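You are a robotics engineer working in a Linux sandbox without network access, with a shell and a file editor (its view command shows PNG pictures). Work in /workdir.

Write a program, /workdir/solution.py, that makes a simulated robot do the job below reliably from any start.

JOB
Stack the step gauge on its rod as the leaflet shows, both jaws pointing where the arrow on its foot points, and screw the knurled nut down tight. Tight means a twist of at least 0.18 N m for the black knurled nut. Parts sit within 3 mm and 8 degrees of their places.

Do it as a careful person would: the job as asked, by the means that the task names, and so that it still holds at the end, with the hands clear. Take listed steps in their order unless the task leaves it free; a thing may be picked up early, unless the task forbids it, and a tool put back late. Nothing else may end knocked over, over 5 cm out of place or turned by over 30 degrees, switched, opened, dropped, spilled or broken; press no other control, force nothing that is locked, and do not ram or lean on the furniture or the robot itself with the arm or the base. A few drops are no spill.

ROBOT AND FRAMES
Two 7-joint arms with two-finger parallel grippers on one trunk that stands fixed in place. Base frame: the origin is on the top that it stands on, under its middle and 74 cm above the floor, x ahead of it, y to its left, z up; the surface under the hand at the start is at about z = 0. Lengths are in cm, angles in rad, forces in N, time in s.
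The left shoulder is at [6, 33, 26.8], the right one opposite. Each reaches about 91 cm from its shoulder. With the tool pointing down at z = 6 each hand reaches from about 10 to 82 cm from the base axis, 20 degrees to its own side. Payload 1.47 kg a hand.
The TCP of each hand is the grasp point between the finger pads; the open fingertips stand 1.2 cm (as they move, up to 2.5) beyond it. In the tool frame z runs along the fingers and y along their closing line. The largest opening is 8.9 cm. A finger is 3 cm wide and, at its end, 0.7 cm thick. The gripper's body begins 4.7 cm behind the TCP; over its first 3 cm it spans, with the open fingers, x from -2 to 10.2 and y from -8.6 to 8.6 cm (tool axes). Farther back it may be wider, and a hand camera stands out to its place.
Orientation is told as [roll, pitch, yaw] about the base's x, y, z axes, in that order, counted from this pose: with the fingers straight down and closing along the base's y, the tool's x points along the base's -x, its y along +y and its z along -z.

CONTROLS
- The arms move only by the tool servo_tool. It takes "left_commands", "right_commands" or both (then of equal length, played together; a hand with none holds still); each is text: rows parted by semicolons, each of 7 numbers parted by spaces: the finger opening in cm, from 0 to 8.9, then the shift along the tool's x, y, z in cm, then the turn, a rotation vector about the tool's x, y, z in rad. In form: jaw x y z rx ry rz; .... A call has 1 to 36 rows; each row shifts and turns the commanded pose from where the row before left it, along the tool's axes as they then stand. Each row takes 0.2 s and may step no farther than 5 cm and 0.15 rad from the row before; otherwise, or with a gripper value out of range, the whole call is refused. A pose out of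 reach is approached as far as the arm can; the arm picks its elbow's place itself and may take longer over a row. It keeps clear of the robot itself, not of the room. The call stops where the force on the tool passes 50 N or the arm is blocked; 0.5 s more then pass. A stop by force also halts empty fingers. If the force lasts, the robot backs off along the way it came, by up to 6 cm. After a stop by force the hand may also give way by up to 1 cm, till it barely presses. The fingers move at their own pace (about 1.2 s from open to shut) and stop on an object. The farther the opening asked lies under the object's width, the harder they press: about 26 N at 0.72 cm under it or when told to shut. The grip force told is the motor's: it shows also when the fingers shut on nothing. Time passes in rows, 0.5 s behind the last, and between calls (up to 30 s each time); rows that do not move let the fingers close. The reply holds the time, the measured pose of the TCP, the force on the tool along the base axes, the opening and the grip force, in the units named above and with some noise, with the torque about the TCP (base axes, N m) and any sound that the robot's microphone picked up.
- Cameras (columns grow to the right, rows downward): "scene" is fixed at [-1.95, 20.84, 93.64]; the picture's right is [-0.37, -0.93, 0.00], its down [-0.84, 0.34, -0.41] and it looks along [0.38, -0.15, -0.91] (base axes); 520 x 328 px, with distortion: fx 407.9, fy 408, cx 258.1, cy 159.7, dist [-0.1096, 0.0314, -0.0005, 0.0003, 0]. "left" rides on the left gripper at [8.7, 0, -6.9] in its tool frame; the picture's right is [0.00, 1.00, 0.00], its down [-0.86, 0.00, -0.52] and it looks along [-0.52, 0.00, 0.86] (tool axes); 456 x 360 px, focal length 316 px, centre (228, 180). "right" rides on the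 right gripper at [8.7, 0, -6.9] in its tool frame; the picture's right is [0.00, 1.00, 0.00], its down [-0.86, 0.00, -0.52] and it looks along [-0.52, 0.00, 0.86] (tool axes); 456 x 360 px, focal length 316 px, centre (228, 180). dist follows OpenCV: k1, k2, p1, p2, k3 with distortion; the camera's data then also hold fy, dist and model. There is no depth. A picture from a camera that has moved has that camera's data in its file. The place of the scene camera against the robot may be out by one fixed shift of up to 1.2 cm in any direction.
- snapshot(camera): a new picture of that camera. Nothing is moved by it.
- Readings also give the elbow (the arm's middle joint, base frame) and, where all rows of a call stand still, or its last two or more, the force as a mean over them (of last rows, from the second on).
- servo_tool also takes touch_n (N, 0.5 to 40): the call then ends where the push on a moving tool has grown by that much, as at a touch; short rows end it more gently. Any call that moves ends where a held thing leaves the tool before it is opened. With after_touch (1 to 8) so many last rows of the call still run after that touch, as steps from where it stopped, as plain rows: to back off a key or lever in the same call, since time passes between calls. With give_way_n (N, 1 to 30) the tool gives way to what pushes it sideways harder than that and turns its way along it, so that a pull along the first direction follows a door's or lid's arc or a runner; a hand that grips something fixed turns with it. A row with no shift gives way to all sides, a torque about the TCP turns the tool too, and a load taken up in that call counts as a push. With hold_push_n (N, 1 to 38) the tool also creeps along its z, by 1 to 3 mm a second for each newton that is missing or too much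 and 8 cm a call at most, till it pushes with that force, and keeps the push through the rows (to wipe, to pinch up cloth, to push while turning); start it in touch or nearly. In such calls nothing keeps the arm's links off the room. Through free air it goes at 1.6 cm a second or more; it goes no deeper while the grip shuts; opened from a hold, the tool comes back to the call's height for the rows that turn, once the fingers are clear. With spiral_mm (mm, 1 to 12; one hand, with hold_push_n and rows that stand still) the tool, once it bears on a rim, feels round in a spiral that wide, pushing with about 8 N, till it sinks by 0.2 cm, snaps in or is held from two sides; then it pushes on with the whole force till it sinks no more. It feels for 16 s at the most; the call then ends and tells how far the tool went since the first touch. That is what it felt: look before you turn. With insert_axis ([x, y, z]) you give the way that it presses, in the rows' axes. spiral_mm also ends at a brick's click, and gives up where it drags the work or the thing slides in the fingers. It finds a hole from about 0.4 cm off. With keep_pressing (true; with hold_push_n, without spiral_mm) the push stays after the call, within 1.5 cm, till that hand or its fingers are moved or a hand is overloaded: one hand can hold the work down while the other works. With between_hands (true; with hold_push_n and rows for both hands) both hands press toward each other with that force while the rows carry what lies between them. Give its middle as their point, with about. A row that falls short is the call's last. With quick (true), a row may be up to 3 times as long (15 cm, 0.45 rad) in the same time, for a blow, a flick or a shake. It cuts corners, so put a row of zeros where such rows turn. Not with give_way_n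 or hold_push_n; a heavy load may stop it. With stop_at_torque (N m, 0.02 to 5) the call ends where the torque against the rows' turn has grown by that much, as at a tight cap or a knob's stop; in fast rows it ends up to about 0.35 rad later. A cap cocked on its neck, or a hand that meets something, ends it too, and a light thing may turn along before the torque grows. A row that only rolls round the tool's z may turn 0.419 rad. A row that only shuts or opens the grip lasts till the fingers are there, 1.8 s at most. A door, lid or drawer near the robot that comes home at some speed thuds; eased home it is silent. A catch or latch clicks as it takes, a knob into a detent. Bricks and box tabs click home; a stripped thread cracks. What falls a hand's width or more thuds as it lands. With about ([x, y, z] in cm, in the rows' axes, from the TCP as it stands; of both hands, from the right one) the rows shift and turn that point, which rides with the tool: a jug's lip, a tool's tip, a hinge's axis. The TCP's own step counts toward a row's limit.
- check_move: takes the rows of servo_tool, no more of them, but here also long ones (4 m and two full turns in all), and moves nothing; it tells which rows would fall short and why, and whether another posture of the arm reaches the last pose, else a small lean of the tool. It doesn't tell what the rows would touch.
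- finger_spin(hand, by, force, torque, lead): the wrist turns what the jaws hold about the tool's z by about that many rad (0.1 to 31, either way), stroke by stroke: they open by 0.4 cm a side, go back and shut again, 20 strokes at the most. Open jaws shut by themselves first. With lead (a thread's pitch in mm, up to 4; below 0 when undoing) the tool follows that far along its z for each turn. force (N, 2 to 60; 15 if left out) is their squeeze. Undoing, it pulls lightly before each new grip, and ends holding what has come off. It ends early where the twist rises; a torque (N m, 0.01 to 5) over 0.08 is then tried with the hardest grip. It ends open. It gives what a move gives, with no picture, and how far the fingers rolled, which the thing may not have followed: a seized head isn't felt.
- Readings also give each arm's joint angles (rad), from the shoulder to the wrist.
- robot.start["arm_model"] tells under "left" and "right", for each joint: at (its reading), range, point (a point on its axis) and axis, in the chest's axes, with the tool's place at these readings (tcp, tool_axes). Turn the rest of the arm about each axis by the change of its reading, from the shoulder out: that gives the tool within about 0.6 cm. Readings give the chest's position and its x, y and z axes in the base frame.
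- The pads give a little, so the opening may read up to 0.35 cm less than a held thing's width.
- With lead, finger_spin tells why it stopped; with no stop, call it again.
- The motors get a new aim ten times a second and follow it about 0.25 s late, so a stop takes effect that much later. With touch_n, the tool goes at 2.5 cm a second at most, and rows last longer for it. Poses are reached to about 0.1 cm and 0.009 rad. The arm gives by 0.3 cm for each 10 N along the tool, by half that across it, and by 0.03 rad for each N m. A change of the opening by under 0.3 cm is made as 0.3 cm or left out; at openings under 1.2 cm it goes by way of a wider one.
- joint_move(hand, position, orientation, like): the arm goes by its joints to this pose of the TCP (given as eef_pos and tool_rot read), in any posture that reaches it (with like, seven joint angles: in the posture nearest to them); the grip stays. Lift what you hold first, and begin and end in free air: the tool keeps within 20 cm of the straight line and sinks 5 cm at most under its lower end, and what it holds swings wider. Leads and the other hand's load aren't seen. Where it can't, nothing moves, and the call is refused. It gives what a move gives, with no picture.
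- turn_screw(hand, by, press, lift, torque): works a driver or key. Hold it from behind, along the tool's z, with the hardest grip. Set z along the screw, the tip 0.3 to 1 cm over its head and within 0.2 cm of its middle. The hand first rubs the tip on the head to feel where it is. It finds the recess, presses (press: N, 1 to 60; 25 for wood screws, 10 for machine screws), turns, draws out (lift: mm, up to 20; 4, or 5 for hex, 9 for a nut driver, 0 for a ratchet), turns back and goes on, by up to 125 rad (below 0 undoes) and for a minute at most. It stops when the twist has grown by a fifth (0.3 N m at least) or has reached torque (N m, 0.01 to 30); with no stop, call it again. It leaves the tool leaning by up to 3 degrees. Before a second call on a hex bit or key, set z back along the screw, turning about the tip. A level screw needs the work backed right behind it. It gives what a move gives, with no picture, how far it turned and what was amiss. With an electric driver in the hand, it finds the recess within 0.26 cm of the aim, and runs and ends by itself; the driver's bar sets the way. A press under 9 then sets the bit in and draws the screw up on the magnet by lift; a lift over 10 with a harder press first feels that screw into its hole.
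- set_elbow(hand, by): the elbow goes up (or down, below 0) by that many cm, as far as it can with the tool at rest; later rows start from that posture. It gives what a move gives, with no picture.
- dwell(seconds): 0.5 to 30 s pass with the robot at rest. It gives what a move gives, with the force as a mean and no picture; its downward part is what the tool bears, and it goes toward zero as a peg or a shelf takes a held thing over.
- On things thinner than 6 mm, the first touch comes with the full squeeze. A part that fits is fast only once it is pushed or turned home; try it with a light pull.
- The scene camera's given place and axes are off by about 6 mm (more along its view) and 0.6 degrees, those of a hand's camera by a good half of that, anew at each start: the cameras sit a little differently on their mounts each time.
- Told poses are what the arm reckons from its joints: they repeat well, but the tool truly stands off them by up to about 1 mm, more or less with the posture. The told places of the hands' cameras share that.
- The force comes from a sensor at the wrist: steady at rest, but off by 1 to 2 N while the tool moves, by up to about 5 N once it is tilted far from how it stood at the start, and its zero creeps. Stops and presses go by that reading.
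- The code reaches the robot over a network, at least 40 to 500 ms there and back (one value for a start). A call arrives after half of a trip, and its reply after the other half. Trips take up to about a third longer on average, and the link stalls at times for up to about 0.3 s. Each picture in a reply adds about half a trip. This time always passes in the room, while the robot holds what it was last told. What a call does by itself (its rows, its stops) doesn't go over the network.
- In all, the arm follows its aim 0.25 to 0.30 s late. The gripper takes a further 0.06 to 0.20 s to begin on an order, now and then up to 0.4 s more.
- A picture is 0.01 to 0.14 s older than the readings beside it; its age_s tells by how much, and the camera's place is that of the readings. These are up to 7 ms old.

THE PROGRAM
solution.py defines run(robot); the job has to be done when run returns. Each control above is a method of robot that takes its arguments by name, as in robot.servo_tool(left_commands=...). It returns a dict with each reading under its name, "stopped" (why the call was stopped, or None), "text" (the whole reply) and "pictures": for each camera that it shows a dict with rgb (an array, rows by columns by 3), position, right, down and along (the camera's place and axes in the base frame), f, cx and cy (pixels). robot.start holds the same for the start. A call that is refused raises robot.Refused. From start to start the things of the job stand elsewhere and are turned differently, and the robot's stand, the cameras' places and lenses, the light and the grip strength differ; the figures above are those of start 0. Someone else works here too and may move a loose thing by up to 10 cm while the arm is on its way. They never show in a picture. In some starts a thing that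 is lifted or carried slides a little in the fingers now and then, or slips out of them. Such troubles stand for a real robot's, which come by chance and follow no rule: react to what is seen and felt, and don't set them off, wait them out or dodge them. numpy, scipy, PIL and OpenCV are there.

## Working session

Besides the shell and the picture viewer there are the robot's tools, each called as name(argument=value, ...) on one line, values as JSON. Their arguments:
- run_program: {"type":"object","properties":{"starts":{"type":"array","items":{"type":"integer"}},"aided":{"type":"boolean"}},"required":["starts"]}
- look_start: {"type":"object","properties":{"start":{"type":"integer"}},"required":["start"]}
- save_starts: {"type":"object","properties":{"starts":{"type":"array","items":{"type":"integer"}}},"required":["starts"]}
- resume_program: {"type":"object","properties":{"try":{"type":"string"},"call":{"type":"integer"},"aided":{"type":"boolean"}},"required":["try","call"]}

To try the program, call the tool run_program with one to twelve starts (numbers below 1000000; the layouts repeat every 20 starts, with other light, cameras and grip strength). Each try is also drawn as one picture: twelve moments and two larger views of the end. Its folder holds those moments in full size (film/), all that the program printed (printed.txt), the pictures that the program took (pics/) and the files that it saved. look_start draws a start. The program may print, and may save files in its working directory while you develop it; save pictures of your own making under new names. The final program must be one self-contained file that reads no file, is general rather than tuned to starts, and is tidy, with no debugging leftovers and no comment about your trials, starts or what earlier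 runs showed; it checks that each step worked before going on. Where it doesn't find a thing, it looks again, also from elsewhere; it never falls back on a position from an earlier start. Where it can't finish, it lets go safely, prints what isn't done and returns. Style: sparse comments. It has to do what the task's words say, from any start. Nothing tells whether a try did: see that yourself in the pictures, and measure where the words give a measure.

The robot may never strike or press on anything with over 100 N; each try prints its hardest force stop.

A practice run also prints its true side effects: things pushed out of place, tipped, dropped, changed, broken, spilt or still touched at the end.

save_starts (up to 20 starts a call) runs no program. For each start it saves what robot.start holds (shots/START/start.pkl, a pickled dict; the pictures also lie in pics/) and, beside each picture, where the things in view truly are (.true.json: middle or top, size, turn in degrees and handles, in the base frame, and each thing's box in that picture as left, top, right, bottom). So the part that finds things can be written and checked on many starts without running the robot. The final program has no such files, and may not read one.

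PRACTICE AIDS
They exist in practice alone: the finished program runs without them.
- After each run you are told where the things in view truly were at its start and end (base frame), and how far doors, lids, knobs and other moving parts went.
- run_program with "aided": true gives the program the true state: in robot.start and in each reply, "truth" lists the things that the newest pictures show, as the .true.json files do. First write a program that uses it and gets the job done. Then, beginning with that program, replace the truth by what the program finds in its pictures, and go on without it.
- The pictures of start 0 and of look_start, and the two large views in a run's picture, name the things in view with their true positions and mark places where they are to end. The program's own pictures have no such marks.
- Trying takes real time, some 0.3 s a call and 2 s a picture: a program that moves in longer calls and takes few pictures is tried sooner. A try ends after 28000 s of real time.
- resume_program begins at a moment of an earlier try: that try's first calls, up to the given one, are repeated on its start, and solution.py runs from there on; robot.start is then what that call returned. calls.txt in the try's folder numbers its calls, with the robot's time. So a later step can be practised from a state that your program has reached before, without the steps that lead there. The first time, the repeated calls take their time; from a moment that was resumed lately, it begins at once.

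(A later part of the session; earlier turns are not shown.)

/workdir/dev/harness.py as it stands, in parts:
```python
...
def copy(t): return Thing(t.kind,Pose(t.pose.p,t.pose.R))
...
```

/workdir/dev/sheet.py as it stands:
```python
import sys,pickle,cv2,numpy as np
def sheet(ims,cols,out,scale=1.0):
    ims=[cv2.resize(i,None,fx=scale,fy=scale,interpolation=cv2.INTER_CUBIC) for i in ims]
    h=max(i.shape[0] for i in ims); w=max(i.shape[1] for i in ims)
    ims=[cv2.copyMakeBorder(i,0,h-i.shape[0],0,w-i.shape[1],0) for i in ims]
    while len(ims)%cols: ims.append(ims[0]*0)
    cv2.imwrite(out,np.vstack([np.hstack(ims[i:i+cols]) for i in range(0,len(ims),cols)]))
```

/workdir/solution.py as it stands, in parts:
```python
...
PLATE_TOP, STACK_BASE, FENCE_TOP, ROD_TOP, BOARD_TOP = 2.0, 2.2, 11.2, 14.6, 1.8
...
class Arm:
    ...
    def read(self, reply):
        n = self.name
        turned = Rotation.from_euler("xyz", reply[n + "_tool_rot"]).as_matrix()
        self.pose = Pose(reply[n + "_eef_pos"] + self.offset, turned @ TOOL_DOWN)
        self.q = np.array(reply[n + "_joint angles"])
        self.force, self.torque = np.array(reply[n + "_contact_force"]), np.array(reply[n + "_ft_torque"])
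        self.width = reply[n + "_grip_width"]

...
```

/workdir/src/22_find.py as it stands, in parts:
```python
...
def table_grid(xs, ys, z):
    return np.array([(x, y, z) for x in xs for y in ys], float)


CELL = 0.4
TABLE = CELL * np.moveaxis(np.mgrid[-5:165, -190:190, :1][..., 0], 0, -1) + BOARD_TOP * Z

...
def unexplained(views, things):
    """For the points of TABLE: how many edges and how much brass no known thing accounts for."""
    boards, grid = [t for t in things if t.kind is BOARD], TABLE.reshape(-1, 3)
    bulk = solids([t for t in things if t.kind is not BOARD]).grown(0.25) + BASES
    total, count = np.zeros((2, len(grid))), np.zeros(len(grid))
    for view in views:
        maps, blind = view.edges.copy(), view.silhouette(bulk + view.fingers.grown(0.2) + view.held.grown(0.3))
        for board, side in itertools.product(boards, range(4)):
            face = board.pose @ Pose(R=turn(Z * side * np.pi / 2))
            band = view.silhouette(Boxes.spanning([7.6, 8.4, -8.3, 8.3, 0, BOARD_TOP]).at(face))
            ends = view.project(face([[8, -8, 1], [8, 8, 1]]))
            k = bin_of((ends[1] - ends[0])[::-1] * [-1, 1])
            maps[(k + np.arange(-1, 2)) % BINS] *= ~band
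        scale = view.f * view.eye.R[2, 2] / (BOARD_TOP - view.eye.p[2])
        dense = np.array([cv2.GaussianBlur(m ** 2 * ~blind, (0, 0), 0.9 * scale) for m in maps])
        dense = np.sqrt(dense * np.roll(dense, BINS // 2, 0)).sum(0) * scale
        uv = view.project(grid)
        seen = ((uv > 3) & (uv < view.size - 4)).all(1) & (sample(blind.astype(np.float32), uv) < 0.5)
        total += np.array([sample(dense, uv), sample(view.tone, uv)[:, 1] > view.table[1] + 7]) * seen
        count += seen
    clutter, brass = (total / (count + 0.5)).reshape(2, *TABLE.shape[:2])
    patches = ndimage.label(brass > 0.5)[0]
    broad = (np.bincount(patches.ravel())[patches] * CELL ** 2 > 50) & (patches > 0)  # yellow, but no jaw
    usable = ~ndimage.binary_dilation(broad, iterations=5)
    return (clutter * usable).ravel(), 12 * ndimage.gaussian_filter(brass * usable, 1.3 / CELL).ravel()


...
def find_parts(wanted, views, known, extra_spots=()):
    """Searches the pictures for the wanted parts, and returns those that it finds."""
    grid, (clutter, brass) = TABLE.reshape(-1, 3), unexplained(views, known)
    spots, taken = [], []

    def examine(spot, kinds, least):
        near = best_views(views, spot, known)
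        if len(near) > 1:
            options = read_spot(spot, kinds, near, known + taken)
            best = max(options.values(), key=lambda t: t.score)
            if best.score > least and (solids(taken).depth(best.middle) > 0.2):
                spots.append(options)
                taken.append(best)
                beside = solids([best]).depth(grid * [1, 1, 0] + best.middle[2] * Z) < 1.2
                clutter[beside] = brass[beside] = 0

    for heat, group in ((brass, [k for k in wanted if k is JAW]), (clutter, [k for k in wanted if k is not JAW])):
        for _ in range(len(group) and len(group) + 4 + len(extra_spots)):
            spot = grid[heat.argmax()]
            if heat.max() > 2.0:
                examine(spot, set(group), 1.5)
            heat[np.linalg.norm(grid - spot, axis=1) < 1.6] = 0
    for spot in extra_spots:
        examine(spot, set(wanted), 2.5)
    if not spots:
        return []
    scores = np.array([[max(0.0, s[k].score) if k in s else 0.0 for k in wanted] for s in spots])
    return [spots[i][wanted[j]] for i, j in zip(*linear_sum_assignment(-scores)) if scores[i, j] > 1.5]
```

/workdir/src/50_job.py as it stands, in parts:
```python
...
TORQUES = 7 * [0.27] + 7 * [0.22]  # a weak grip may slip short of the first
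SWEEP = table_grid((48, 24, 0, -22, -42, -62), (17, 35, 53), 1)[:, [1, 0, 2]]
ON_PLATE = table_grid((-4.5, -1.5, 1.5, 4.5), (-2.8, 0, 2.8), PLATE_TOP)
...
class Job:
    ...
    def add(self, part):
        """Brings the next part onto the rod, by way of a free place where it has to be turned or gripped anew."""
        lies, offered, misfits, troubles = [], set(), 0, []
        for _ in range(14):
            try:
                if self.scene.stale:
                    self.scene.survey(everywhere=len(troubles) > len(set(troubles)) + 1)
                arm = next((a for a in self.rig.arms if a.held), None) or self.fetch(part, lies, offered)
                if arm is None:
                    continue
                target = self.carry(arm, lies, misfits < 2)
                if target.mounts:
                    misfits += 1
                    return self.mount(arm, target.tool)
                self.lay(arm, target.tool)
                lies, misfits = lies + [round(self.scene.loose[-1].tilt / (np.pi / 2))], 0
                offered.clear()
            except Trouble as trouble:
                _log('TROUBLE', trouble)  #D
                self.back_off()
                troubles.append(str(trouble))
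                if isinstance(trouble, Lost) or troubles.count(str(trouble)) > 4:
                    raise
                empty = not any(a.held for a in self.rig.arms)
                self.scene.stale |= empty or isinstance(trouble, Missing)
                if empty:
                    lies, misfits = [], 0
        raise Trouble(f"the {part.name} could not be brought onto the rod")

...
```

```bash
cd /workdir && python3 dev/sm.py 032; for s in 420 421 422; do echo == $s; grep -E "^SCATTER|^survey|^TROUBLE|^lens" runs/032_start$s/log.txt | awk '/SCATTER /||/SCATTERED/{f=1} f' | cut -c1-120; done; tail -25 runs/032_start423/log.txt | cut -c1-200
```

```text
420 SURVEY | 30L60 L-20 | jawR0 L0 | 20L-20 | nutR0 | collarR0 SURVEY | 30L20. | jawR0. | 20L60. | 10L0 !#375[fingers missed 10 mm carbide block] SURVEY | 10L0. | jawR0 L0 | jawR0. | 15L0. SURVEYx2 | collarR0. | nutR0. END 8 119.468692645
421 SURVEY | 30R20 L20 | jawR0 !#98[scatter 20 mm ceramic block is not where it was] SURVEY | nutR40 L40 | collarR10 L60 SURVEY | 30R20. | jawR0. | 20R60. | 10L0. SURVEYx2 | jawR0. | 15L30 M R s ok | collarR0. | nutR-10 L60 | nutR0. END 8 157.162369075
422 SURVEY | 30L30 | jawR0 !#78[scatter no free way for right arm] SURVEY | 20L60 L-20 !#153[scatter nut is not where it was] SURVEY !#196[scatter collar is not where it was] SURVEYx2 L0 SLID#275 SURVEY | 30L60. | jawR0. | 20L-20. | 10L47 M R s ok | jawR0. | 15L0. | collarR0. | nutR30 L30 R | nutL50 L-20 R | nutR10. END 8 175.336829829
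423 SURVEY | 30R60 | jawR0 R | 20L-20 | nutR0 | collarR10 !#151[scatter no free way for right arm] END 0 42.409856556
== 420
SCATTER 20 mm ceramic block [30. 52.  8.]
SCATTER nut [ 38. -66.   8.]
SCATTER collar [ 22. -55.   8.]
SCATTERED
lens [array([-0.08, -0.24, -0.04]), array([ 0.16, -0.23,  0.1 ])]
survey foot err [-0.08 -0.01 -0.  ] yaw 0.59 t0.0 score 31.2 0.00
survey jaw err [0.15 0.07 0.  ] t0.0/0.0 score 12.6 0.86
survey jaw err [0.06 0.05 0.  ] t0.0/180.0 score 11.8 0.75
survey 15 mm s err [-0.12  0.01 -0.05] t0.0/0.0 score 10.7 0.84
survey 30 mm s err [-0.25  0.06  0.  ] t0.0/0.0 score 10.7 0.72
survey 20 mm c err [-0.26 -0.06  0.  ] t90.0/90.0 score 6.2 0.68
survey 10 mm c err [-0.14  0.07  0.  ] t0.0/0.0 score 10.5 0.77
TROUBLE the fingers missed the 10 mm carbide block
lens [array([-0.08, -0.25, -0.03]), array([ 0.16, -0.22,  0.09])]
survey foot err [-0.1   0.01 -0.  ] yaw 0.59 t0.0 score 27.7 0.00
survey jaw err [0.05 0.06 0.  ] t0.0/180.0 score 12.6 0.78
survey 10 mm c err [-0.11  0.01  0.  ] t0.0/0.0 score 10.6 0.82
survey 15 mm s err [-0.1  -0.   -0.05] t0.0/0.0 score 10.9 0.85
lens [array([-0.08, -0.23, -0.03]), array([ 0.16, -0.23,  0.1 ])]
survey foot err [-0.09 -0.   -0.  ] yaw 0.65 t0.0 score 25.7 0.00
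lens [array([-0.05, -0.24, -0.02]), array([ 0.16, -0.21,  0.08])]
survey foot err [-0.13  0.04 -0.  ] yaw 0.44 t0.0 score 27.3 0.00
survey collar err [ 0.03 -0.07  0.  ] t0.0/0.0 score 8.1 0.86
survey nut err [ 0.1  -0.01  0.  ] t0.0/0.0 score 9.2 0.86
== 421
SCATTER jaw [ 38. -66.   8.]
TROUBLE scatter the 20 mm ceramic block is not where it was
lens [array([-0.14, -0.11, -0.21]), array([-0.54,  0.01,  0.07])]
survey foot err [-0.04  0.   -0.  ] yaw 0.15 t0.0 score 30.8 0.00
survey jaw err [-0.    0.02  0.  ] t0.0/0.0 score 13.0 0.78
survey 15 mm s err [-0.1   0.02 -0.05] t0.0/0.0 score 9.5 0.78
survey 30 mm s err [0.1  0.04 0.  ] t0.0/0.0 score 9.1 0.73
survey 20 mm c err [-0.22  0.04  0.  ] t90.0/90.0 score 6.8 0.68
survey nut err [ 0.08 -0.08 -0.01] t90.0/90.0 score 6.3 0.67
survey collar err [ 0.09  0.03 -0.01] t56.4/59.0 score 3.5 0.70
survey 10 mm c err [-0.14  0.02  0.  ] t0.0/0.0 score 9.6 0.76
SCATTERED
lens [array([-0.13, -0.1 , -0.22]), array([-0.54,  0.03,  0.06])]
survey foot err [-0.03 -0.   -0.  ] yaw 0.20 t0.0 score 30.4 0.00
survey jaw err [-0.01  0.03  0.  ] t0.0/0.0 score 13.2 0.79
survey 15 mm s err [-0.11  0.01 -0.05] t0.0/0.0 score 9.5 0.78
survey 30 mm s err [0.08 0.06 0.  ] t0.0/0.0 score 9.0 0.72
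survey 20 mm c err [-0.21  0.05  0.  ] t90.0/90.0 score 6.3 0.65
survey nut err [ 0.08 -0.   -0.02] t90.0/90.0 score 6.2 0.68
survey 10 mm c err [-0.13  0.01  0.  ] t0.0/0.0 score 9.4 0.75
lens [array([-0.13, -0.1 , -0.22]), array([-0.53,  0.02,  0.06])]
survey foot err [-0.02 -0.   -0.  ] yaw 0.17 t0.0 score 29.4 0.00
survey 15 mm s err [-0.11  0.03 -0.05] t0.0/0.0 score 9.5 0.78
survey nut err [ 0.07 -0.01 -0.01] t90.0/90.0 score 6.2 0.69
lens [array([-0.09, -0.11, -0.2 ]), array([-0.56,  0.04,  0.06])]
survey foot err [-0.12 -0.   -0.  ] yaw -0.05 t0.0 score 29.8 0.00
survey jaw err [ 0.1  -0.02  0.  ] t0.0/0.0 score 10.1 0.78
survey 15 mm s err [-0.11  0.   -0.05] t0.0/0.0 score 9.2 0.76
survey collar err [ 0.07 -0.06  0.  ] t0.0/0.0 score 7.9 0.85
survey nut err [-0.01  0.02 -0.01] t90.0/90.0 score 6.0 0.71
== 422
SCATTER 30 mm steel block [56. 36.  8.]
TROUBLE scatter no free way for the right arm
lens [array([ 0.03, -0.  ,  0.3 ]), array([ 0.32, -0.04,  0.1 ])]
survey foot err [-0.05 -0.05 -0.  ] yaw 0.34 t0.0 score 30.3 0.00
survey jaw err [0.   0.01 0.  ] t0.0/0.0 score 11.8 0.76
survey 20 mm c err [ 0.04 -0.08  0.  ] t90.0/90.0 score 6.7 0.68
survey 15 mm s err [ 0.03 -0.08 -0.05] t0.0/0.0 score 10.2 0.78
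survey nut err [-0.01  0.03 -0.01] t90.0/90.0 score 6.1 0.72
survey collar err [-0.09  0.01  0.  ] t0.0/0.0 score 7.8 0.86
survey 10 mm c err [ 0.06 -0.04 -0.01] t58.4/58.0 score 6.6 0.73
TROUBLE scatter the nut is not where it was
lens [array([ 0.03, -0.04,  0.32]), array([ 0.33, -0.03,  0.08])]
survey foot err [-0.06 -0.03 -0.  ] yaw 0.25 t0.0 score 30.2 0.00
survey jaw err [-0.02  0.01  0.  ] t0.0/0.0 score 12.1 0.78
survey 20 mm c err [ 0.04 -0.1   0.  ] t0.0/180.0 score 8.0 0.71
survey 15 mm s err [ 0.02 -0.1  -0.05] t0.0/0.0 score 10.3 0.78
survey nut err [-0.03  0.04 -0.01] t90.0/90.0 score 6.1 0.73
survey collar err [-0.11  0.02  0.  ] t0.0/0.0 score 7.8 0.85
survey 10 mm c err [ 0.06 -0.04  0.04] t58.9/58.0 score 6.5 0.73
TROUBLE scatter the collar is not where it was
lens [array([ 0.02, -0.02,  0.3 ]), array([ 0.33, -0.04,  0.09])]
survey foot err [-0.03 -0.05 -0.  ] yaw 0.36 t0.0 score 30.9 0.00
survey jaw err [0.02 0.01 0.  ] t0.0/0.0 score 11.5 0.75
survey 20 mm c err [ 0.02 -0.11  0.  ] t0.0/180.0 score 8.4 0.72
survey 15 mm s err [ 0.03 -0.09 -0.05] t0.0/0.0 score 10.3 0.78
survey nut err [ 0.    0.04 -0.01] t90.0/90.0 score 6.5 0.75
survey collar err [-0.06  0.01  0.  ] t0.0/0.0 score 7.6 0.85
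survey 10 mm c err [ 0.06 -0.04  0.  ] t58.6/58.0 score 6.8 0.73
SCATTERED
lens [array([ 0.03, -0.04,  0.32]), array([ 0.34, -0.04,  0.09])]
survey foot err [-0.06 -0.04 -0.  ] yaw 0.27 t0.0 score 30.2 0.00
survey jaw err [-0.02  0.02  0.  ] t0.0/0.0 score 12.2 0.78
survey 20 mm c err [ 0.05 -0.1   0.  ] t0.0/180.0 score 8.5 0.73
survey 15 mm s err [ 0.03 -0.1  -0.05] t0.0/0.0 score 10.3 0.78
survey nut err [-0.02  0.05 -0.01] t90.0/90.0 score 6.1 0.71
survey collar err [-0.11  0.02  0.  ] t0.0/0.0 score 7.9 0.87
survey 10 mm c err [ 0.07 -0.04  0.02] t58.9/58.0 score 6.6 0.73
lens [array([ 0.02, -0.01,  0.3 ]), array([ 0.33, -0.05,  0.08])]
survey foot err [-0.05 -0.05 -0.  ] yaw 0.28 t0.0 score 29.2 0.00
survey jaw err [0.   0.01 0.  ] t0.0/0.0 score 12.5 0.79
survey jaw err [-0.11  0.09  0.  ] t0.0/0.0 score 9.8 0.82
survey 20 mm c err [ 0.04 -0.12  0.  ] t0.0/180.0 score 8.6 0.73
survey 15 mm s err [ 0.04 -0.09 -0.05] t0.0/0.0 score 10.4 0.79
survey nut err [-0.02  0.04 -0.01] t90.0/90.0 score 6.4 0.68
survey collar err [-0.1   0.01  0.  ] t0.0/0.0 score 8.1 0.86
survey 10 mm c err [ 0.07 -0.04  0.02] t58.4/58.0 score 8.1 0.77
survey 30 mm s err [ 0.09 -0.17  0.  ] t90.0/90.0 score 9.3 0.83
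  #158 323s joint l [29.06, 15.91, 41.48] [0.003, 0.333, -0.004] F [-1.6, 0.4, 0.6] T [-0.05, -0.26, 0.03] w 8.88 0.1   dq 0.00
  #159 snapshot left
fixtures [29.3, 61.3, 1.5, 1.9]
  #160 331s joint l [28.67, 27.64, 24.11] [0.0, 0.126, -1.22] F [-1.2, 0.0, 0.6] T [-0.01, -0.18, -0.02] w 8.88 0.0   dq 0.01
  #161 snapshot left
  #162 337s joint l [25.09, 19.71, 24.06] [-0.001, 0.121, 0.384] F [-1.1, 0.3, 0.1] T [-0.04, -0.19, 0.02] w 8.88 0.1   dq 0.03
  #163 snapshot left
  #164 340s joint l [32.88, 16.28, 24.15] [-0.003, 0.127, 1.932] F [-0.6, 0.4, -0.5] T [-0.07, -0.11, 0.01] w 8.88 0.0   dq 0.01
  #165 snapshot left
  #166 343s joint l [36.43, 24.2, 24.07] [0.0, 0.12, -2.765] F [-0.7, 0.0, 0.2] T [0.0, -0.11, -0.01] w 8.88 0.0   dq 0.01
  #167 snapshot left
  #168 344s joint l [36.83, 17.43, 20.53] [0.0, 0.0, -2.876] F [-1.1, 0.2, 0.7] T [-0.03, -0.19, 0.01] w 8.88 0.0   dq 0.02
  #169 346s joint l [37.06, 3.42, 21.03] [-0.003, -0.12, -2.168] F [-1.2, 0.2, -0.6] T [-0.02, -0.17, 0.03] w 8.88 0.0   dq 0.02
  #170 snapshot left
  #171 352s joint l [29.59, 1.89, 21.02] [0.0, -0.122, -0.569] F [-0.7, 0.3, -0.1] T [-0.04, -0.12, 0.01] w 8.88 0.1   dq 0.02
  #172 snapshot left
  #173 353s joint l [29.55, 1.88, 22.95] [-0.002, -0.124, -0.569] F [-0.6, 0.4, -0.5] T [-0.05, -0.11, 0.0] w 8.88 0.2   dq 0.00
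  #174 356s joint l [42.47, 34.78, 29.52] [-0.038, -0.052, 1.028] F [-0.8, 0.3, 0.2] T [-0.05, -0.14, -0.01] w 8.88 0.1   dq 0.00
  #175 358s joint l [23.83, 60.01, 35.95] [0.002, 0.0, 2.608] F [-0.9, 0.4, -0.1] T [-0.05, -0.15, 0.01] w 8.88 0.1   dq 0.05
  #176 361s joint r [32.72, -40.55, 29.21] [0.002, 0.071, 2.237] F [0.4, 0.8, -1.3] T [-0.1, 0.04, -0.01] w 1.37 0.0 stopped (right hand): the held thing left the tool; the commanded pose is now the m
  #177 362s servo l [23.91, 59.96, 35.94] [0.002, -0.002, 2.604] F [-1.1, 0.2, 0.1] T [-0.02, -0.18, 0.0] w 8.88 0.0   
  #178 364s servo r [32.72, -40.67, 29.29] [0.0, 0.072, 2.232] F [0.5, -0.1, -0.4] T [0.02, 0.07, -0.01] w 8.85 0.2   
  #179 364s joint l [23.91, 59.96, 35.94] [0.002, -0.002, 2.604] F [-1.1, 0.2, 0.0] T [-0.03, -0.17, 0.0] w 8.88 0.1   dq 0.05
  #180 368s joint r [24.04, -59.92, 35.98] [-0.002, 0.0, -2.604] F [0.5, 0.4, -0.5] T [-0.05, 0.07, 0.0] w 8.85 0.0   dq 0.05
END 0 42.409856556
```

```bash
cd /workdir && export OMP_NUM_THREADS=1 OPENBLAS_NUM_THREADS=1 && python3 - <<'E'
p='src/50_job.py'; s=open(p).read()
s=s.replace('''SWEEP = table_grid((48, 24, 0, -22, -42, -62), (17, 35, 53), 1)[:, [1, 0, 2]]''','''SWEEP = np.array([(x, y, 1.0) for y in range(48, -63, -22) for x in (17, 35, 53)])''')
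s=s.replace("everywhere=len(troubles) > len(set(troubles)) + 1)","everywhere=len(troubles) - len(set(troubles)) > 1)")
open(p,'w').write(s)
p='src/22_find.py'; s=open(p).read()
s=s.replace('''TABLE = CELL * np.moveaxis(np.mgrid[-5:165, -190:190, :1][..., 0], 0, -1) + BOARD_TOP * Z''','''TABLE = np.array([table_grid([x], np.arange(-76, 76, CELL), BOARD_TOP) for x in np.arange(-2, 66, CELL)])''')
s=s.replace('''            if heat.max() > 2.0:
''','''            if heat.max() > (1.5 if len(extra_spots) else 2.0):
''')
s=s.replace('''    """For the points of TABLE: how many edges and how much brass no known thing accounts for."""''','''    """For the points of TABLE: how many edges and how much brass no known thing accounts for.

    A yellow patch that is too broad for the jaws is left out."""''').replace("  # yellow, but no jaw","")
open(p,'w').write(s)
E
python3 dev/t_408.py && python3 dev/build.py final && awk 'length>120' solution.py | wc -l && diff runs/031_start408/solution.py solution.py; python3 -m pyflakes solution.py 2>&1 | head
```

```text
jaw [ 56.5  -50.53   0.5 ] 11.1 0.87
collar [ 29.3 -14.1   2.3] 8.1 0.86
nut [ 19.05 -25.3    1.33] 7.1 0.79
15 mm steel block [39.38 23.55  1.2 ] 5.1 0.59
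32.87251019477844
jaw [ 56.56 -50.54   0.5 ] 11.1 0.86
collar [ 29.3  -14.09   2.3 ] 8.1 0.86
nut [ 19.04 -25.28   1.34] 6.8 0.77
15 mm steel block [39.38 23.57  1.2 ] 5.0 0.59
32.38850259780884
1942 lines
0
510a511,514
> CELL = 0.4
> TABLE = np.array([table_grid([x], np.arange(-76, 76, CELL), BOARD_TOP) for x in np.arange(-2, 66, CELL)])
> 
> 
570,572c574,578
< def unexplained(views, things, grid):
<     """For points over the table: how many edges and how much brass no known thing accounts for."""
<     boards = [t for t in things if t.kind is BOARD]
---
> def unexplained(views, things):
>     """For the points of TABLE: how many edges and how much brass no known thing accounts for.
> 
>     A yellow patch that is too broad for the jaws is left out."""
>     boards, grid = [t for t in things if t.kind is BOARD], TABLE.reshape(-1, 3)
583c589
<         scale = view.scale(grid.mean(0))
---
>         scale = view.f * view.eye.R[2, 2] / (BOARD_TOP - view.eye.p[2])
586d591
<         brass = np.float32(12) * ((view.tone[..., 1] > view.table[1] + 7) & ~blind)
588,589c593,594
<         seen = view.shows(grid) & (sample(blind.astype(np.float32), uv) < 0.5)
<         total += np.array([sample(dense, uv), sample(cv2.GaussianBlur(brass, (0, 0), 1.3 * scale), uv)]) * seen
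---
>         seen = ((uv > 3) & (uv < view.size - 4)).all(1) & (sample(blind.astype(np.float32), uv) < 0.5)
>         total += np.array([sample(dense, uv), sample(view.tone, uv)[:, 1] > view.table[1] + 7]) * seen
591c596,600
<     return total / (count + 0.5)
---
>     clutter, brass = (total / (count + 0.5)).reshape(2, *TABLE.shape[:2])
>     patches = ndimage.label(brass > 0.5)[0]
>     broad = (np.bincount(patches.ravel())[patches] * CELL ** 2 > 50) & (patches > 0)
>     usable = ~ndimage.binary_dilation(broad, iterations=5)
>     return (clutter * usable).ravel(), 12 * ndimage.gaussian_filter(brass * usable, 1.3 / CELL).ravel()
723,724c732
<     grid = table_grid(np.arange(2, 62, 0.4), np.arange(-62, 62, 0.4), BOARD_TOP)
<     clutter, brass = unexplained(views, known, grid)
---
>     grid, (clutter, brass) = TABLE.reshape(-1, 3), unexplained(views, known)
741c749
<             if heat.max() > 2.0:
---
>             if heat.max() > (1.5 if len(extra_spots) else 2.0):
1405a1414
> SWEEP = np.array([(x, y, 1.0) for y in range(48, -63, -22) for x in (17, 35, 53)])
1501c1510
<         for point in table_grid((20, 40), (42, 14, -14, -42), 1) if everywhere else ():
---
>         for point in SWEEP[solids(self.fixtures[3:]).depth(SWEEP) > 0] if everywhere else ():
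1770c1779
<                     self.scene.survey()
---
>                     self.scene.survey(everywhere=len(troubles) - len(set(troubles)) > 1)
python3.13: No module named pyflakes
```

run_program(starts=[512,513,514,515,516,517,518,519,508,507,502,503], aided=false)

```text
start 512: the program ran to its end; ended at 934 s after 535 calls; force stops 0; side effects: none; picture: runs/033_start512/film.png
truly, at the start (base frame, cm): step gauge foot middle [27.1, -7.1, 7.3], turned 173.0 degrees; tall steel stacking block middle [19.5, 15.8, 3.3], turned 166.0 degrees; measuring jaw middle [32.7, -17.1, 2.3], turned -124.0 degrees; white ceramic stacking block middle [30.6, 4.5, 1.0], turned -177.0 degrees; grey carbide stacking block middle [34.9, 9.0, 1.3], turned 21.0 degrees; measuring jaw middle [24.9, -24.6, 2.3], turned -107.0 degrees; short steel stacking block middle [35.0, 19.6, 1.2], turned 116.0 degrees; blue thrust collar middle [31.2, -33.6, 1.1], turned -171.0 degrees; black knurled nut middle [35.6, -23.1, 2.6], turned 42.0 degrees; step gauge leaflet middle [53.8, -16.6, 13.3], turned -91.0 degrees; beige step gauge board middle [31.5, -24.8, 0.9], turned -80.0 degrees; grey step gauge board middle [25.6, 16.8, 0.9], turned -82.0 degrees
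truly, at the end (base frame, cm): step gauge foot middle [27.1, -7.1, 7.3], turned 173.0 degrees; tall steel stacking block middle [27.1, -7.2, 3.7], turned -97.0 degrees; measuring jaw middle [29.0, -7.4, 5.7], turned 173.0 degrees; white ceramic stacking block middle [27.0, -7.2, 7.2], turned 173.0 degrees; grey carbide stacking block middle [27.1, -7.1, 8.7], turned -7.0 degrees; measuring jaw middle [29.0, -7.4, 9.7], turned 174.0 degrees; short steel stacking block middle [27.1, -7.1, 10.9], turned -7.0 degrees; blue thrust collar middle [27.1, -7.2, 12.2], turned -96.0 degrees; black knurled nut middle [27.1, -7.1, 13.5], turned -85.0 degrees; yellow polishing cloth middle [5.0, -78.3, 1.9], its own corners [[-0.5, -78.5, 0.1], [5.0, -86.5, 0.1], [10.1, -86.2, 0.5], [3.9, -64.4, 0.1]], 27% lying open

start 513: the program ran to its end; ended at 885 s after 515 calls; force stops 0; side effects: none; picture: runs/033_start513/film.png
truly, at the start (base frame, cm): step gauge foot middle [34.3, -1.9, 7.3], turned -172.0 degrees; tall steel stacking block middle [36.1, 11.1, 3.3], turned -28.0 degrees; measuring jaw middle [43.5, -12.8, 2.0], turned -25.0 degrees; white ceramic stacking block middle [26.0, 24.7, 2.8], turned -156.0 degrees; grey carbide stacking block middle [26.2, 10.7, 2.3], turned 5.0 degrees; measuring jaw middle [31.3, -16.4, 2.3], turned 164.0 degrees; short steel stacking block middle [37.1, 17.0, 2.6], turned -24.0 degrees; blue thrust collar middle [35.7, -26.9, 2.3], turned 66.0 degrees; black knurled nut middle [39.6, -19.9, 2.6], turned 73.0 degrees; grey step gauge board middle [30.6, 17.2, 0.9], turned -99.0 degrees; step gauge leaflet middle [59.4, -5.0, 13.3], turned -91.0 degrees; beige step gauge board middle [34.0,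 -19.8, 0.9], turned -97.0 degrees
truly, at the end (base frame, cm): step gauge foot middle [34.3, -1.9, 7.3], turned -172.0 degrees; tall steel stacking block middle [34.3, -1.9, 3.7], turned 99.0 degrees; measuring jaw middle [36.3, -1.6, 9.7], turned -171.0 degrees; white ceramic stacking block middle [34.3, -2.0, 7.2], turned 8.0 degrees; measuring jaw middle [36.3, -1.7, 5.7], turned -172.0 degrees; short steel stacking block middle [34.3, -1.9, 10.9], turned -171.0 degrees; black knurled nut middle [34.3, -1.9, 13.5], turned 11.0 degrees; yellow polishing cloth middle [10.0, -73.3, 1.9], its own corners [[4.5, -73.5, 0.1], [10.0, -81.5, 0.1], [15.1, -81.2, 0.5], [8.9, -59.4, 0.1]], 27% lying open

start 514: the program ran to its end; ended at 1136 s after 647 calls; force stops 0; side effects: none; picture: runs/033_start514/film.png
truly, at the start (base frame, cm): step gauge foot middle [23.6, -12.5, 7.3], turned 6.0 degrees; tall steel stacking block middle [29.0, 12.1, 3.3], turned -43.0 degrees; measuring jaw middle [31.7, -24.3, 2.1], turned 14.0 degrees; white ceramic stacking block middle [20.6, -4.0, 1.2], turned -26.0 degrees; grey carbide stacking block middle [23.5, 7.5, 2.3], turned -167.0 degrees; measuring jaw middle [19.3, -26.2, 2.3], turned -15.0 degrees; short steel stacking block middle [15.2, 0.0, 1.2], turned 168.0 degrees; blue thrust collar middle [22.7, -35.8, 2.3], turned 19.0 degrees; black knurled nut middle [18.4, -37.0, 2.6], turned -65.0 degrees; step gauge leaflet middle [47.9, -10.6, 13.3], turned -87.0 degrees; beige step gauge board middle [24.5, -29.9, 0.9], turned -74.0 degrees; grey step gauge board middle [23.8, 6.4, 0.9], turned -120.0 degrees
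truly, at the end (base frame, cm): step gauge foot middle [23.6, -12.5, 7.3], turned 6.0 degrees; tall steel stacking block middle [23.6, -12.6, 3.7], turned 6.0 degrees; measuring jaw middle [21.7, -12.7, 9.7], turned 5.0 degrees; white ceramic stacking block middle [23.7, -12.5, 7.2], turned 96.0 degrees; grey carbide stacking block middle [23.6, -12.5, 8.7], turned -174.0 degrees; measuring jaw middle [21.7, -12.7, 5.7], turned 6.0 degrees; short steel stacking block middle [23.7, -12.5, 10.9], turned -174.0 degrees; blue thrust collar middle [23.6, -12.5, 12.2], turned -82.0 degrees; black knurled nut middle [23.6, -12.5, 13.5], turned -160.0 degrees

start 515: the program ran to its end; ended at 1245 s after 708 calls; force stops 0; side effects: none; picture: runs/033_start515/film.png
truly, at the start (base frame, cm): step gauge foot middle [30.1, -0.2, 7.3], turned -90.0 degrees; tall steel stacking block middle [41.8, 24.9, 1.2], turned -146.0 degrees; measuring jaw middle [40.1, -22.0, 2.3], turned -48.0 degrees; white ceramic stacking block middle [23.3, 22.9, 2.8], turned -113.0 degrees; grey carbide stacking block middle [37.9, 11.5, 1.2], turned -143.0 degrees; measuring jaw middle [32.3, -14.2, 2.3], turned -150.0 degrees; short steel stacking block middle [32.9, 21.2, 2.6], turned -55.0 degrees; blue thrust collar middle [39.2, -27.9, 2.3], turned -136.0 degrees; black knurled nut middle [28.1, -31.2, 0.8], turned 112.0 degrees; grey step gauge board middle [31.4, 19.4, 0.9], turned -68.0 degrees; step gauge leaflet middle [59.4, 0.3, 13.3], turned -89.0 degrees; beige step gauge board middle [35.3, -23.9, 0.9], turned -113.0 degrees
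truly, at the end (base frame, cm): step gauge foot middle [30.1, -0.2, 7.3], turned -90.0 degrees; tall steel stacking block middle [30.1, -0.2, 3.7], turned -180.0 degrees; measuring jaw middle [30.1, 1.7, 5.7], turned -90.0 degrees; white ceramic stacking block middle [30.0, -0.2, 7.2], turned 90.0 degrees; grey carbide stacking block middle [30.1, -0.2, 8.7], turned 0.0 degrees; measuring jaw middle [30.0, 1.7, 9.7], turned -90.0 degrees; short steel stacking block middle [30.1, -0.2, 10.9], turned -90.0 degrees; black knurled nut middle [30.1, -0.2, 13.5], turned 162.0 degrees; yellow polishing cloth middle [10.0, -73.3, 1.9], its own corners [[4.5, -73.5, 0.1], [10.0, -81.5, 0.1], [15.1, -81.2, 0.5], [8.9, -59.4, 0.1]], 27% lying open

start 516: the program ran to its end; ended at 1074 s after 533 calls; force stops 0; side effects: none; picture: runs/033_start516/film.png
truly, at the start (base frame, cm): step gauge foot middle [27.9, -9.2, 7.3], turned 13.0 degrees; tall steel stacking block middle [26.5, 15.0, 3.3], turned -143.0 degrees; measuring jaw middle [38.4, -25.0, 2.3], turned 81.0 degrees; white ceramic stacking block middle [26.3, 23.6, 2.8], turned 159.0 degrees; grey carbide stacking block middle [35.8, 19.7, 2.3], turned -61.0 degrees; measuring jaw middle [23.9, -32.3, 2.3], turned 44.0 degrees; short steel stacking block middle [38.7, 12.4, 1.2], turned 178.0 degrees; blue thrust collar middle [41.7, -35.3, 0.5], turned 59.0 degrees; black knurled nut middle [31.8, -24.2, 2.6], turned 89.0 degrees; step gauge leaflet middle [53.6, -16.2, 13.3], turned -85.0 degrees; grey step gauge board middle [29.4, 16.0, 0.9], turned -118.0 degrees; sample carton middle [87.0, -49.0, 15.5], turned 0.0 degrees; beige step gauge board middle [31.4, -28.3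, 0.9], turned -98.0 degrees
truly, at the end (base frame, cm): step gauge foot middle [27.9, -9.2, 7.3], turned 13.0 degrees; tall steel stacking block middle [27.9, -9.3, 3.7], turned -78.0 degrees; measuring jaw middle [26.0, -9.7, 9.7], turned 12.0 degrees; white ceramic stacking block middle [27.9, -9.3, 7.2], turned 103.0 degrees; grey carbide stacking block middle [27.9, -9.2, 8.7], turned -167.0 degrees; measuring jaw middle [26.0, -9.7, 5.7], turned 13.0 degrees; short steel stacking block middle [27.9, -9.2, 10.9], turned -167.0 degrees; black knurled nut middle [27.9, -9.2, 13.5], turned -6.0 degrees; yellow polishing cloth middle [5.1, -78.3, 1.9], its own corners [[-0.5, -78.5, 0.1], [5.0, -86.5, 0.1], [10.1, -86.2, 0.5], [4.0, -64.4, 0.1]], 27% lying open

start 517: the program ran to its end; ended at 1237 s after 564 calls; force stops 0; side effects: none; picture: runs/033_start517/film.png
truly, at the start (base frame, cm): step gauge foot middle [34.7, 1.3, 7.3], turned 7.0 degrees; tall steel stacking block middle [30.8, 17.4, 3.3], turned -152.0 degrees; measuring jaw middle [41.1, -12.6, 2.3], turned -30.0 degrees; white ceramic stacking block middle [38.0, 28.3, 1.2], turned -59.0 degrees; grey carbide stacking block middle [24.3, 15.0, 2.3], turned -70.0 degrees; measuring jaw middle [29.0, -11.8, 2.3], turned 135.0 degrees; short steel stacking block middle [27.0, 30.9, 1.2], turned 8.0 degrees; blue thrust collar middle [30.7, -25.7, 2.3], turned 87.0 degrees; black knurled nut middle [24.4, -19.5, 1.4], turned 86.0 degrees; step gauge leaflet middle [57.7, 9.3, 13.3], turned -92.0 degrees; grey step gauge board middle [29.2, 21.6, 0.9], turned -66.0 degrees; beige step gauge board middle [34.3, -18.3, 0.9], turned -96.0 degrees
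truly, at the end (base frame, cm): step gauge foot middle [34.7, 1.3, 7.3], turned 7.0 degrees; tall steel stacking block middle [34.7, 1.3, 3.7], turned 97.0 degrees; measuring jaw middle [32.7, 1.0, 5.7], turned 7.0 degrees; white ceramic stacking block middle [34.7, 1.3, 7.2], turned -173.0 degrees; grey carbide stacking block middle [34.7, 1.3, 8.7], turned -83.0 degrees; measuring jaw middle [32.7, 1.1, 9.7], turned 7.0 degrees; short steel stacking block middle [34.7, 1.3, 10.9], turned 96.0 degrees; blue thrust collar middle [34.7, 1.3, 12.2], turned -24.0 degrees; black knurled nut middle [34.7, 1.3, 13.5], turned -28.0 degrees; yellow polishing cloth middle [10.1, -68.3, 1.9], its own corners [[4.5, -68.5, 0.1], [10.0, -76.5, 0.1], [15.1, -76.2, 0.5], [9.0, -54.4, 0.1]], 27% lying open

start 518: the program ran to its end; ended at 995 s after 576 calls; force stops 0; side effects: none; picture: runs/033_start518/film.png
truly, at the start (base frame, cm): step gauge foot middle [29.2, 10.0, 7.3], turned -88.0 degrees; tall steel stacking block middle [36.9, 18.5, 1.2], turned 173.0 degrees; measuring jaw middle [40.1, -12.1, 2.3], turned -109.0 degrees; white ceramic stacking block middle [27.5, 18.9, 1.2], turned 172.0 degrees; grey carbide stacking block middle [43.5, 27.0, 1.2], turned 68.0 degrees; measuring jaw middle [32.6, -4.2, 2.3], turned -122.0 degrees; short steel stacking block middle [35.8, 39.8, 1.2], turned -24.0 degrees; blue thrust collar middle [37.2, -24.8, 0.5], turned 139.0 degrees; black knurled nut middle [33.6, -19.6, 2.6], turned -108.0 degrees; grey step gauge board middle [33.6, 29.4, 0.9], turned -90.0 degrees; step gauge leaflet middle [58.3, 11.3, 13.3], turned -92.0 degrees; beige step gauge board middle [35.0, -13.0, 0.9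], turned -109.0 degrees
truly, at the end (base frame, cm): step gauge foot middle [29.2, 10.0, 7.3], turned -88.0 degrees; tall steel stacking block middle [29.2, 10.0, 3.7], turned 92.0 degrees; measuring jaw middle [29.2, 11.9, 9.7], turned -89.0 degrees; white ceramic stacking block middle [29.2, 10.0, 7.2], turned -89.0 degrees; grey carbide stacking block middle [29.2, 10.0, 8.7], turned 92.0 degrees; measuring jaw middle [29.2, 11.9, 5.7], turned -89.0 degrees; short steel stacking block middle [29.2, 10.0, 10.9], turned 2.0 degrees; blue thrust collar middle [29.2, 10.0, 12.2], turned -153.0 degrees; black knurled nut middle [29.2, 10.0, 13.5], turned -104.0 degrees; yellow polishing cloth middle [10.1, -63.3, 1.9], its own corners [[4.5, -63.5, 0.1], [10.0, -71.5, 0.1], [15.1, -71.2, 0.5], [9.0, -49.4, 0.1]], 27% lying open

start 519: the program ran to its end; ended at 833 s after 481 calls; force stops 0; side effects: none; picture: runs/033_start519/film.png
truly, at the start (base frame, cm): step gauge foot middle [35.5, -6.0, 7.3], turned 14.0 degrees; tall steel stacking block middle [33.6, 19.0, 3.3], turned -86.0 degrees; measuring jaw middle [38.1, -24.3, 2.3], turned -40.0 degrees; white ceramic stacking block middle [38.6, 14.7, 2.8], turned -26.0 degrees; grey carbide stacking block middle [23.5, 9.0, 0.5], turned 50.0 degrees; measuring jaw middle [32.3, -17.5, 2.3], turned 72.0 degrees; short steel stacking block middle [40.8, 6.8, 0.8], turned 165.0 degrees; blue thrust collar middle [40.0, -30.2, 2.3], turned 159.0 degrees; black knurled nut middle [25.7, -27.2, 2.6], turned 9.0 degrees; step gauge leaflet middle [58.0, -1.8, 13.3], turned -97.0 degrees; grey step gauge board middle [33.2, 17.4, 0.9], turned -97.0 degrees; beige step gauge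 board middle [32.9, -24.7, 0.9], turned -97.0 degrees
truly, at the end (base frame, cm): step gauge foot middle [35.5, -6.0, 7.3], turned 14.0 degrees; measuring jaw middle [33.6, -6.5, 5.7], turned 14.0 degrees; measuring jaw middle [33.6, -6.5, 9.7], turned 14.0 degrees; short steel stacking block middle [35.5, -6.1, 10.9], turned -166.0 degrees; blue thrust collar middle [35.5, -6.0, 12.2], turned -27.0 degrees; black knurled nut middle [35.5, -6.0, 13.5], turned -80.0 degrees; yellow polishing cloth middle [10.0, -78.3, 1.9], its own corners [[4.5, -78.5, 0.1], [10.0, -86.5, 0.1], [15.1, -86.2, 0.5], [8.9, -64.4, 0.1]], 27% lying open

start 508: the program ran to its end; ended at 1365 s after 647 calls; force stops 0; side effects: none; picture: runs/033_start508/film.png
truly, at the start (base frame, cm): step gauge foot middle [29.4, 2.1, 7.3], turned -132.0 degrees; tall steel stacking block middle [29.7, 28.2, 3.3], turned 13.0 degrees; measuring jaw middle [30.3, -24.1, 2.3], turned -144.0 degrees; white ceramic stacking block middle [21.3, 18.3, 1.9], turned -120.0 degrees; grey carbide stacking block middle [32.0, 34.4, 2.3], turned -57.0 degrees; measuring jaw middle [19.7, -19.1, 1.9], turned 173.0 degrees; short steel stacking block middle [39.6, 23.6, 1.2], turned 62.0 degrees; blue thrust collar middle [29.3, -14.2, 2.3], turned 33.0 degrees; black knurled nut middle [19.0, -25.3, 1.3], turned 87.0 degrees; step gauge leaflet middle [52.1, -3.9, 13.3], turned -97.0 degrees; grey step gauge board middle [29.0, 26.7, 0.9], turned -77.0 degrees; beige step gauge board middle [28.8, -17.9, 0.9], turned -94.0 degrees
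truly, at the end (base frame, cm): step gauge foot middle [29.4, 2.1, 7.3], turned -132.0 degrees; tall steel stacking block middle [29.4, 2.1, 3.7], turned 137.0 degrees; measuring jaw middle [30.7, 3.6, 5.7], turned -132.0 degrees; white ceramic stacking block middle [29.4, 2.2, 7.2], turned 47.0 degrees; grey carbide stacking block middle [29.4, 2.1, 8.7], turned -133.0 degrees; measuring jaw middle [30.7, 3.5, 9.7], turned -133.0 degrees; short steel stacking block middle [29.4, 2.1, 10.9], turned 137.0 degrees; blue thrust collar middle [29.4, 2.1, 12.2], turned -136.0 degrees; black knurled nut middle [29.4, 2.1, 13.5], turned -113.0 degrees; yellow polishing cloth middle [5.1, -68.3, 1.9], its own corners [[-0.5, -68.5, 0.1], [5.0, -76.5, 0.1], [10.1, -76.2, 0.5], [4.0, -54.4, 0.1]], 27% lying open

start 507: the program ran to its end; ended at 1219 s after 643 calls; force stops 0; side effects: none; picture: runs/033_start507/film.png
truly, at the start (base frame, cm): step gauge foot middle [21.2, 2.8, 7.3], turned -111.0 degrees; tall steel stacking block middle [29.0, 29.5, 3.3], turned -167.0 degrees; measuring jaw middle [36.4, -22.5, 1.5], turned 110.0 degrees; white ceramic stacking block middle [20.4, 29.7, 2.8], turned -51.0 degrees; grey carbide stacking block middle [27.0, 16.0, 1.2], turned -111.0 degrees; measuring jaw middle [24.2, -24.4, 0.5], turned -175.0 degrees; short steel stacking block middle [38.4, 27.6, 0.8], turned 113.0 degrees; blue thrust collar middle [27.0, -13.8, 2.3], turned 116.0 degrees; black knurled nut middle [32.7, -11.3, 2.6], turned -101.0 degrees; step gauge leaflet middle [50.1, 10.2, 13.3], turned -89.0 degrees; beige step gauge board middle [26.8, -15.0, 0.9], turned -86.0 degrees; grey step gauge board middle [27.4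, 25.1, 0.9], turned -87.0 degrees
truly, at the end (base frame, cm): step gauge foot middle [21.2, 2.8, 7.3], turned -111.0 degrees; tall steel stacking block middle [21.3, 2.8, 3.7], turned 159.0 degrees; measuring jaw middle [21.9, 4.7, 9.7], turned -112.0 degrees; white ceramic stacking block middle [21.2, 2.8, 7.2], turned 159.0 degrees; grey carbide stacking block middle [21.2, 2.8, 8.7], turned 158.0 degrees; measuring jaw middle [21.9, 4.7, 5.7], turned -111.0 degrees; short steel stacking block middle [21.2, 2.8, 10.9], turned 68.0 degrees; blue thrust collar middle [21.2, 2.8, 12.2], turned -149.0 degrees; black knurled nut middle [21.2, 2.8, 13.5], turned -17.0 degrees; yellow polishing cloth middle [5.0, -68.3, 1.9], its own corners [[-0.5, -68.5, 0.1], [5.0, -76.5, 0.1], [10.1, -76.2, 0.5], [3.9, -54.4, 0.1]], 27% lying open

start 502: the program ran to its end; ended at 1087 s after 562 calls; force stops 0; side effects: none; picture: runs/033_start502/film.png
truly, at the start (base frame, cm): step gauge foot middle [34.0, 1.3, 7.3], turned 5.0 degrees; tall steel stacking block middle [40.6, 29.3, 3.3], turned 43.0 degrees; measuring jaw middle [37.6, -11.1, 2.3], turned -73.0 degrees; white ceramic stacking block middle [44.6, 16.6, 1.2], turned 59.0 degrees; grey carbide stacking block middle [24.8, 14.1, 1.3], turned 51.0 degrees; measuring jaw middle [28.0, -10.9, 2.3], turned 99.0 degrees; short steel stacking block middle [34.7, 28.6, 2.5], turned -73.0 degrees; blue thrust collar middle [35.4, -23.7, 2.3], turned -101.0 degrees; black knurled nut middle [22.7, -20.1, 1.4], turned 79.0 degrees; step gauge leaflet middle [58.0, -4.9, 13.3], turned -96.0 degrees; beige step gauge board middle [34.6, -15.5, 0.9], turned -107.0 degrees; grey step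 gauge board middle [33.6, 22.6, 0.9], turned -93.0 degrees
truly, at the end (base frame, cm): step gauge foot middle [34.0, 1.3, 7.3], turned 5.0 degrees; tall steel stacking block middle [34.0, 1.2, 3.7], turned 96.0 degrees; measuring jaw middle [32.0, 1.0, 5.7], turned 6.0 degrees; white ceramic stacking block middle [34.0, 1.3, 7.2], turned 5.0 degrees; grey carbide stacking block middle [33.9, 1.2, 8.7], turned -85.0 degrees; measuring jaw middle [32.0, 1.0, 9.7], turned 6.0 degrees; short steel stacking block middle [34.0, 1.2, 10.9], turned -175.0 degrees; blue thrust collar middle [34.0, 1.3, 12.2], turned -95.0 degrees; black knurled nut middle [34.0, 1.3, 13.5], turned -81.0 degrees; yellow polishing cloth middle [10.0, -68.3, 1.9], its own corners [[4.5, -68.5, 0.1], [10.0, -76.5, 0.1], [15.1, -76.2, 0.5], [8.9, -54.4, 0.1]], 27% lying open

start 503: the program ran to its end; ended at 1151 s after 564 calls; force stops 0; side effects: none; picture: runs/033_start503/film.png
truly, at the start (base frame, cm): step gauge foot middle [34.2, -1.0, 7.3], turned -171.0 degrees; tall steel stacking block middle [42.8, 16.1, 1.2], turned 98.0 degrees; measuring jaw middle [41.9, -30.1, 1.3], turned 36.0 degrees; white ceramic stacking block middle [23.4, 18.1, 2.8], turned -148.0 degrees; grey carbide stacking block middle [34.4, 32.8, 0.5], turned 97.0 degrees; measuring jaw middle [31.2, -15.1, 2.3], turned -64.0 degrees; short steel stacking block middle [32.2, 21.4, 2.6], turned 41.0 degrees; blue thrust collar middle [24.6, -18.6, 2.3], turned 102.0 degrees; black knurled nut middle [32.7, -21.8, 2.6], turned 175.0 degrees; step gauge leaflet middle [55.1, -2.9, 13.3], turned -93.0 degrees; beige step gauge board middle [32.5, -22.4, 0.9], turned -84.0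 degrees; grey step gauge board middle [30.9, 21.9, 0.9], turned -83.0 degrees
truly, at the end (base frame, cm): step gauge foot middle [34.2, -1.0, 7.3], turned -171.0 degrees; tall steel stacking block middle [34.2, -0.9, 3.7], turned -171.0 degrees; measuring jaw middle [36.1, -0.7, 9.7], turned -172.0 degrees; white ceramic stacking block middle [34.2, -0.9, 7.2], turned -82.0 degrees; measuring jaw middle [36.1, -0.7, 5.7], turned -172.0 degrees; short steel stacking block middle [34.2, -1.0, 10.9], turned -82.0 degrees; blue thrust collar middle [34.2, -1.0, 12.2], turned 76.0 degrees; black knurled nut middle [34.2, -1.0, 13.5], turned -151.0 degrees; yellow polishing cloth middle [10.0, -73.3, 1.9], its own corners [[4.5, -73.5, 0.1], [10.0, -81.5, 0.1], [15.1, -81.2, 0.5], [8.9, -59.4, 0.1]], 27% lying open
```

```bash
cd /workdir && wc -c runs/033_*/printed.txt | tail -1; cat > dev/ends.py <<'E'
import cv2,sys,glob
sys.path.insert(0,'/workdir/dev')
from sheet import sheet
ims=[]
for s in sys.argv[1:]:
    fs=sorted(glob.glob(glob.glob('/workdir/runs/*_start'+s)[-1]+'/pics/*.png'),key=lambda f:int(f.split('/')[-1].split('_')[0]))
    for f in fs[-2:]:
        ims.append(cv2.putText(cv2.imread(f)[::-1,::-1][40:300,138:318].copy(),s,(3,16),0,.55,(0,0,255),2))
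sheet(ims,5,'/workdir/v/a.png',1.5)
E
python3 dev/ends.py 513 515 516 519 503
```

```text
0 total
```

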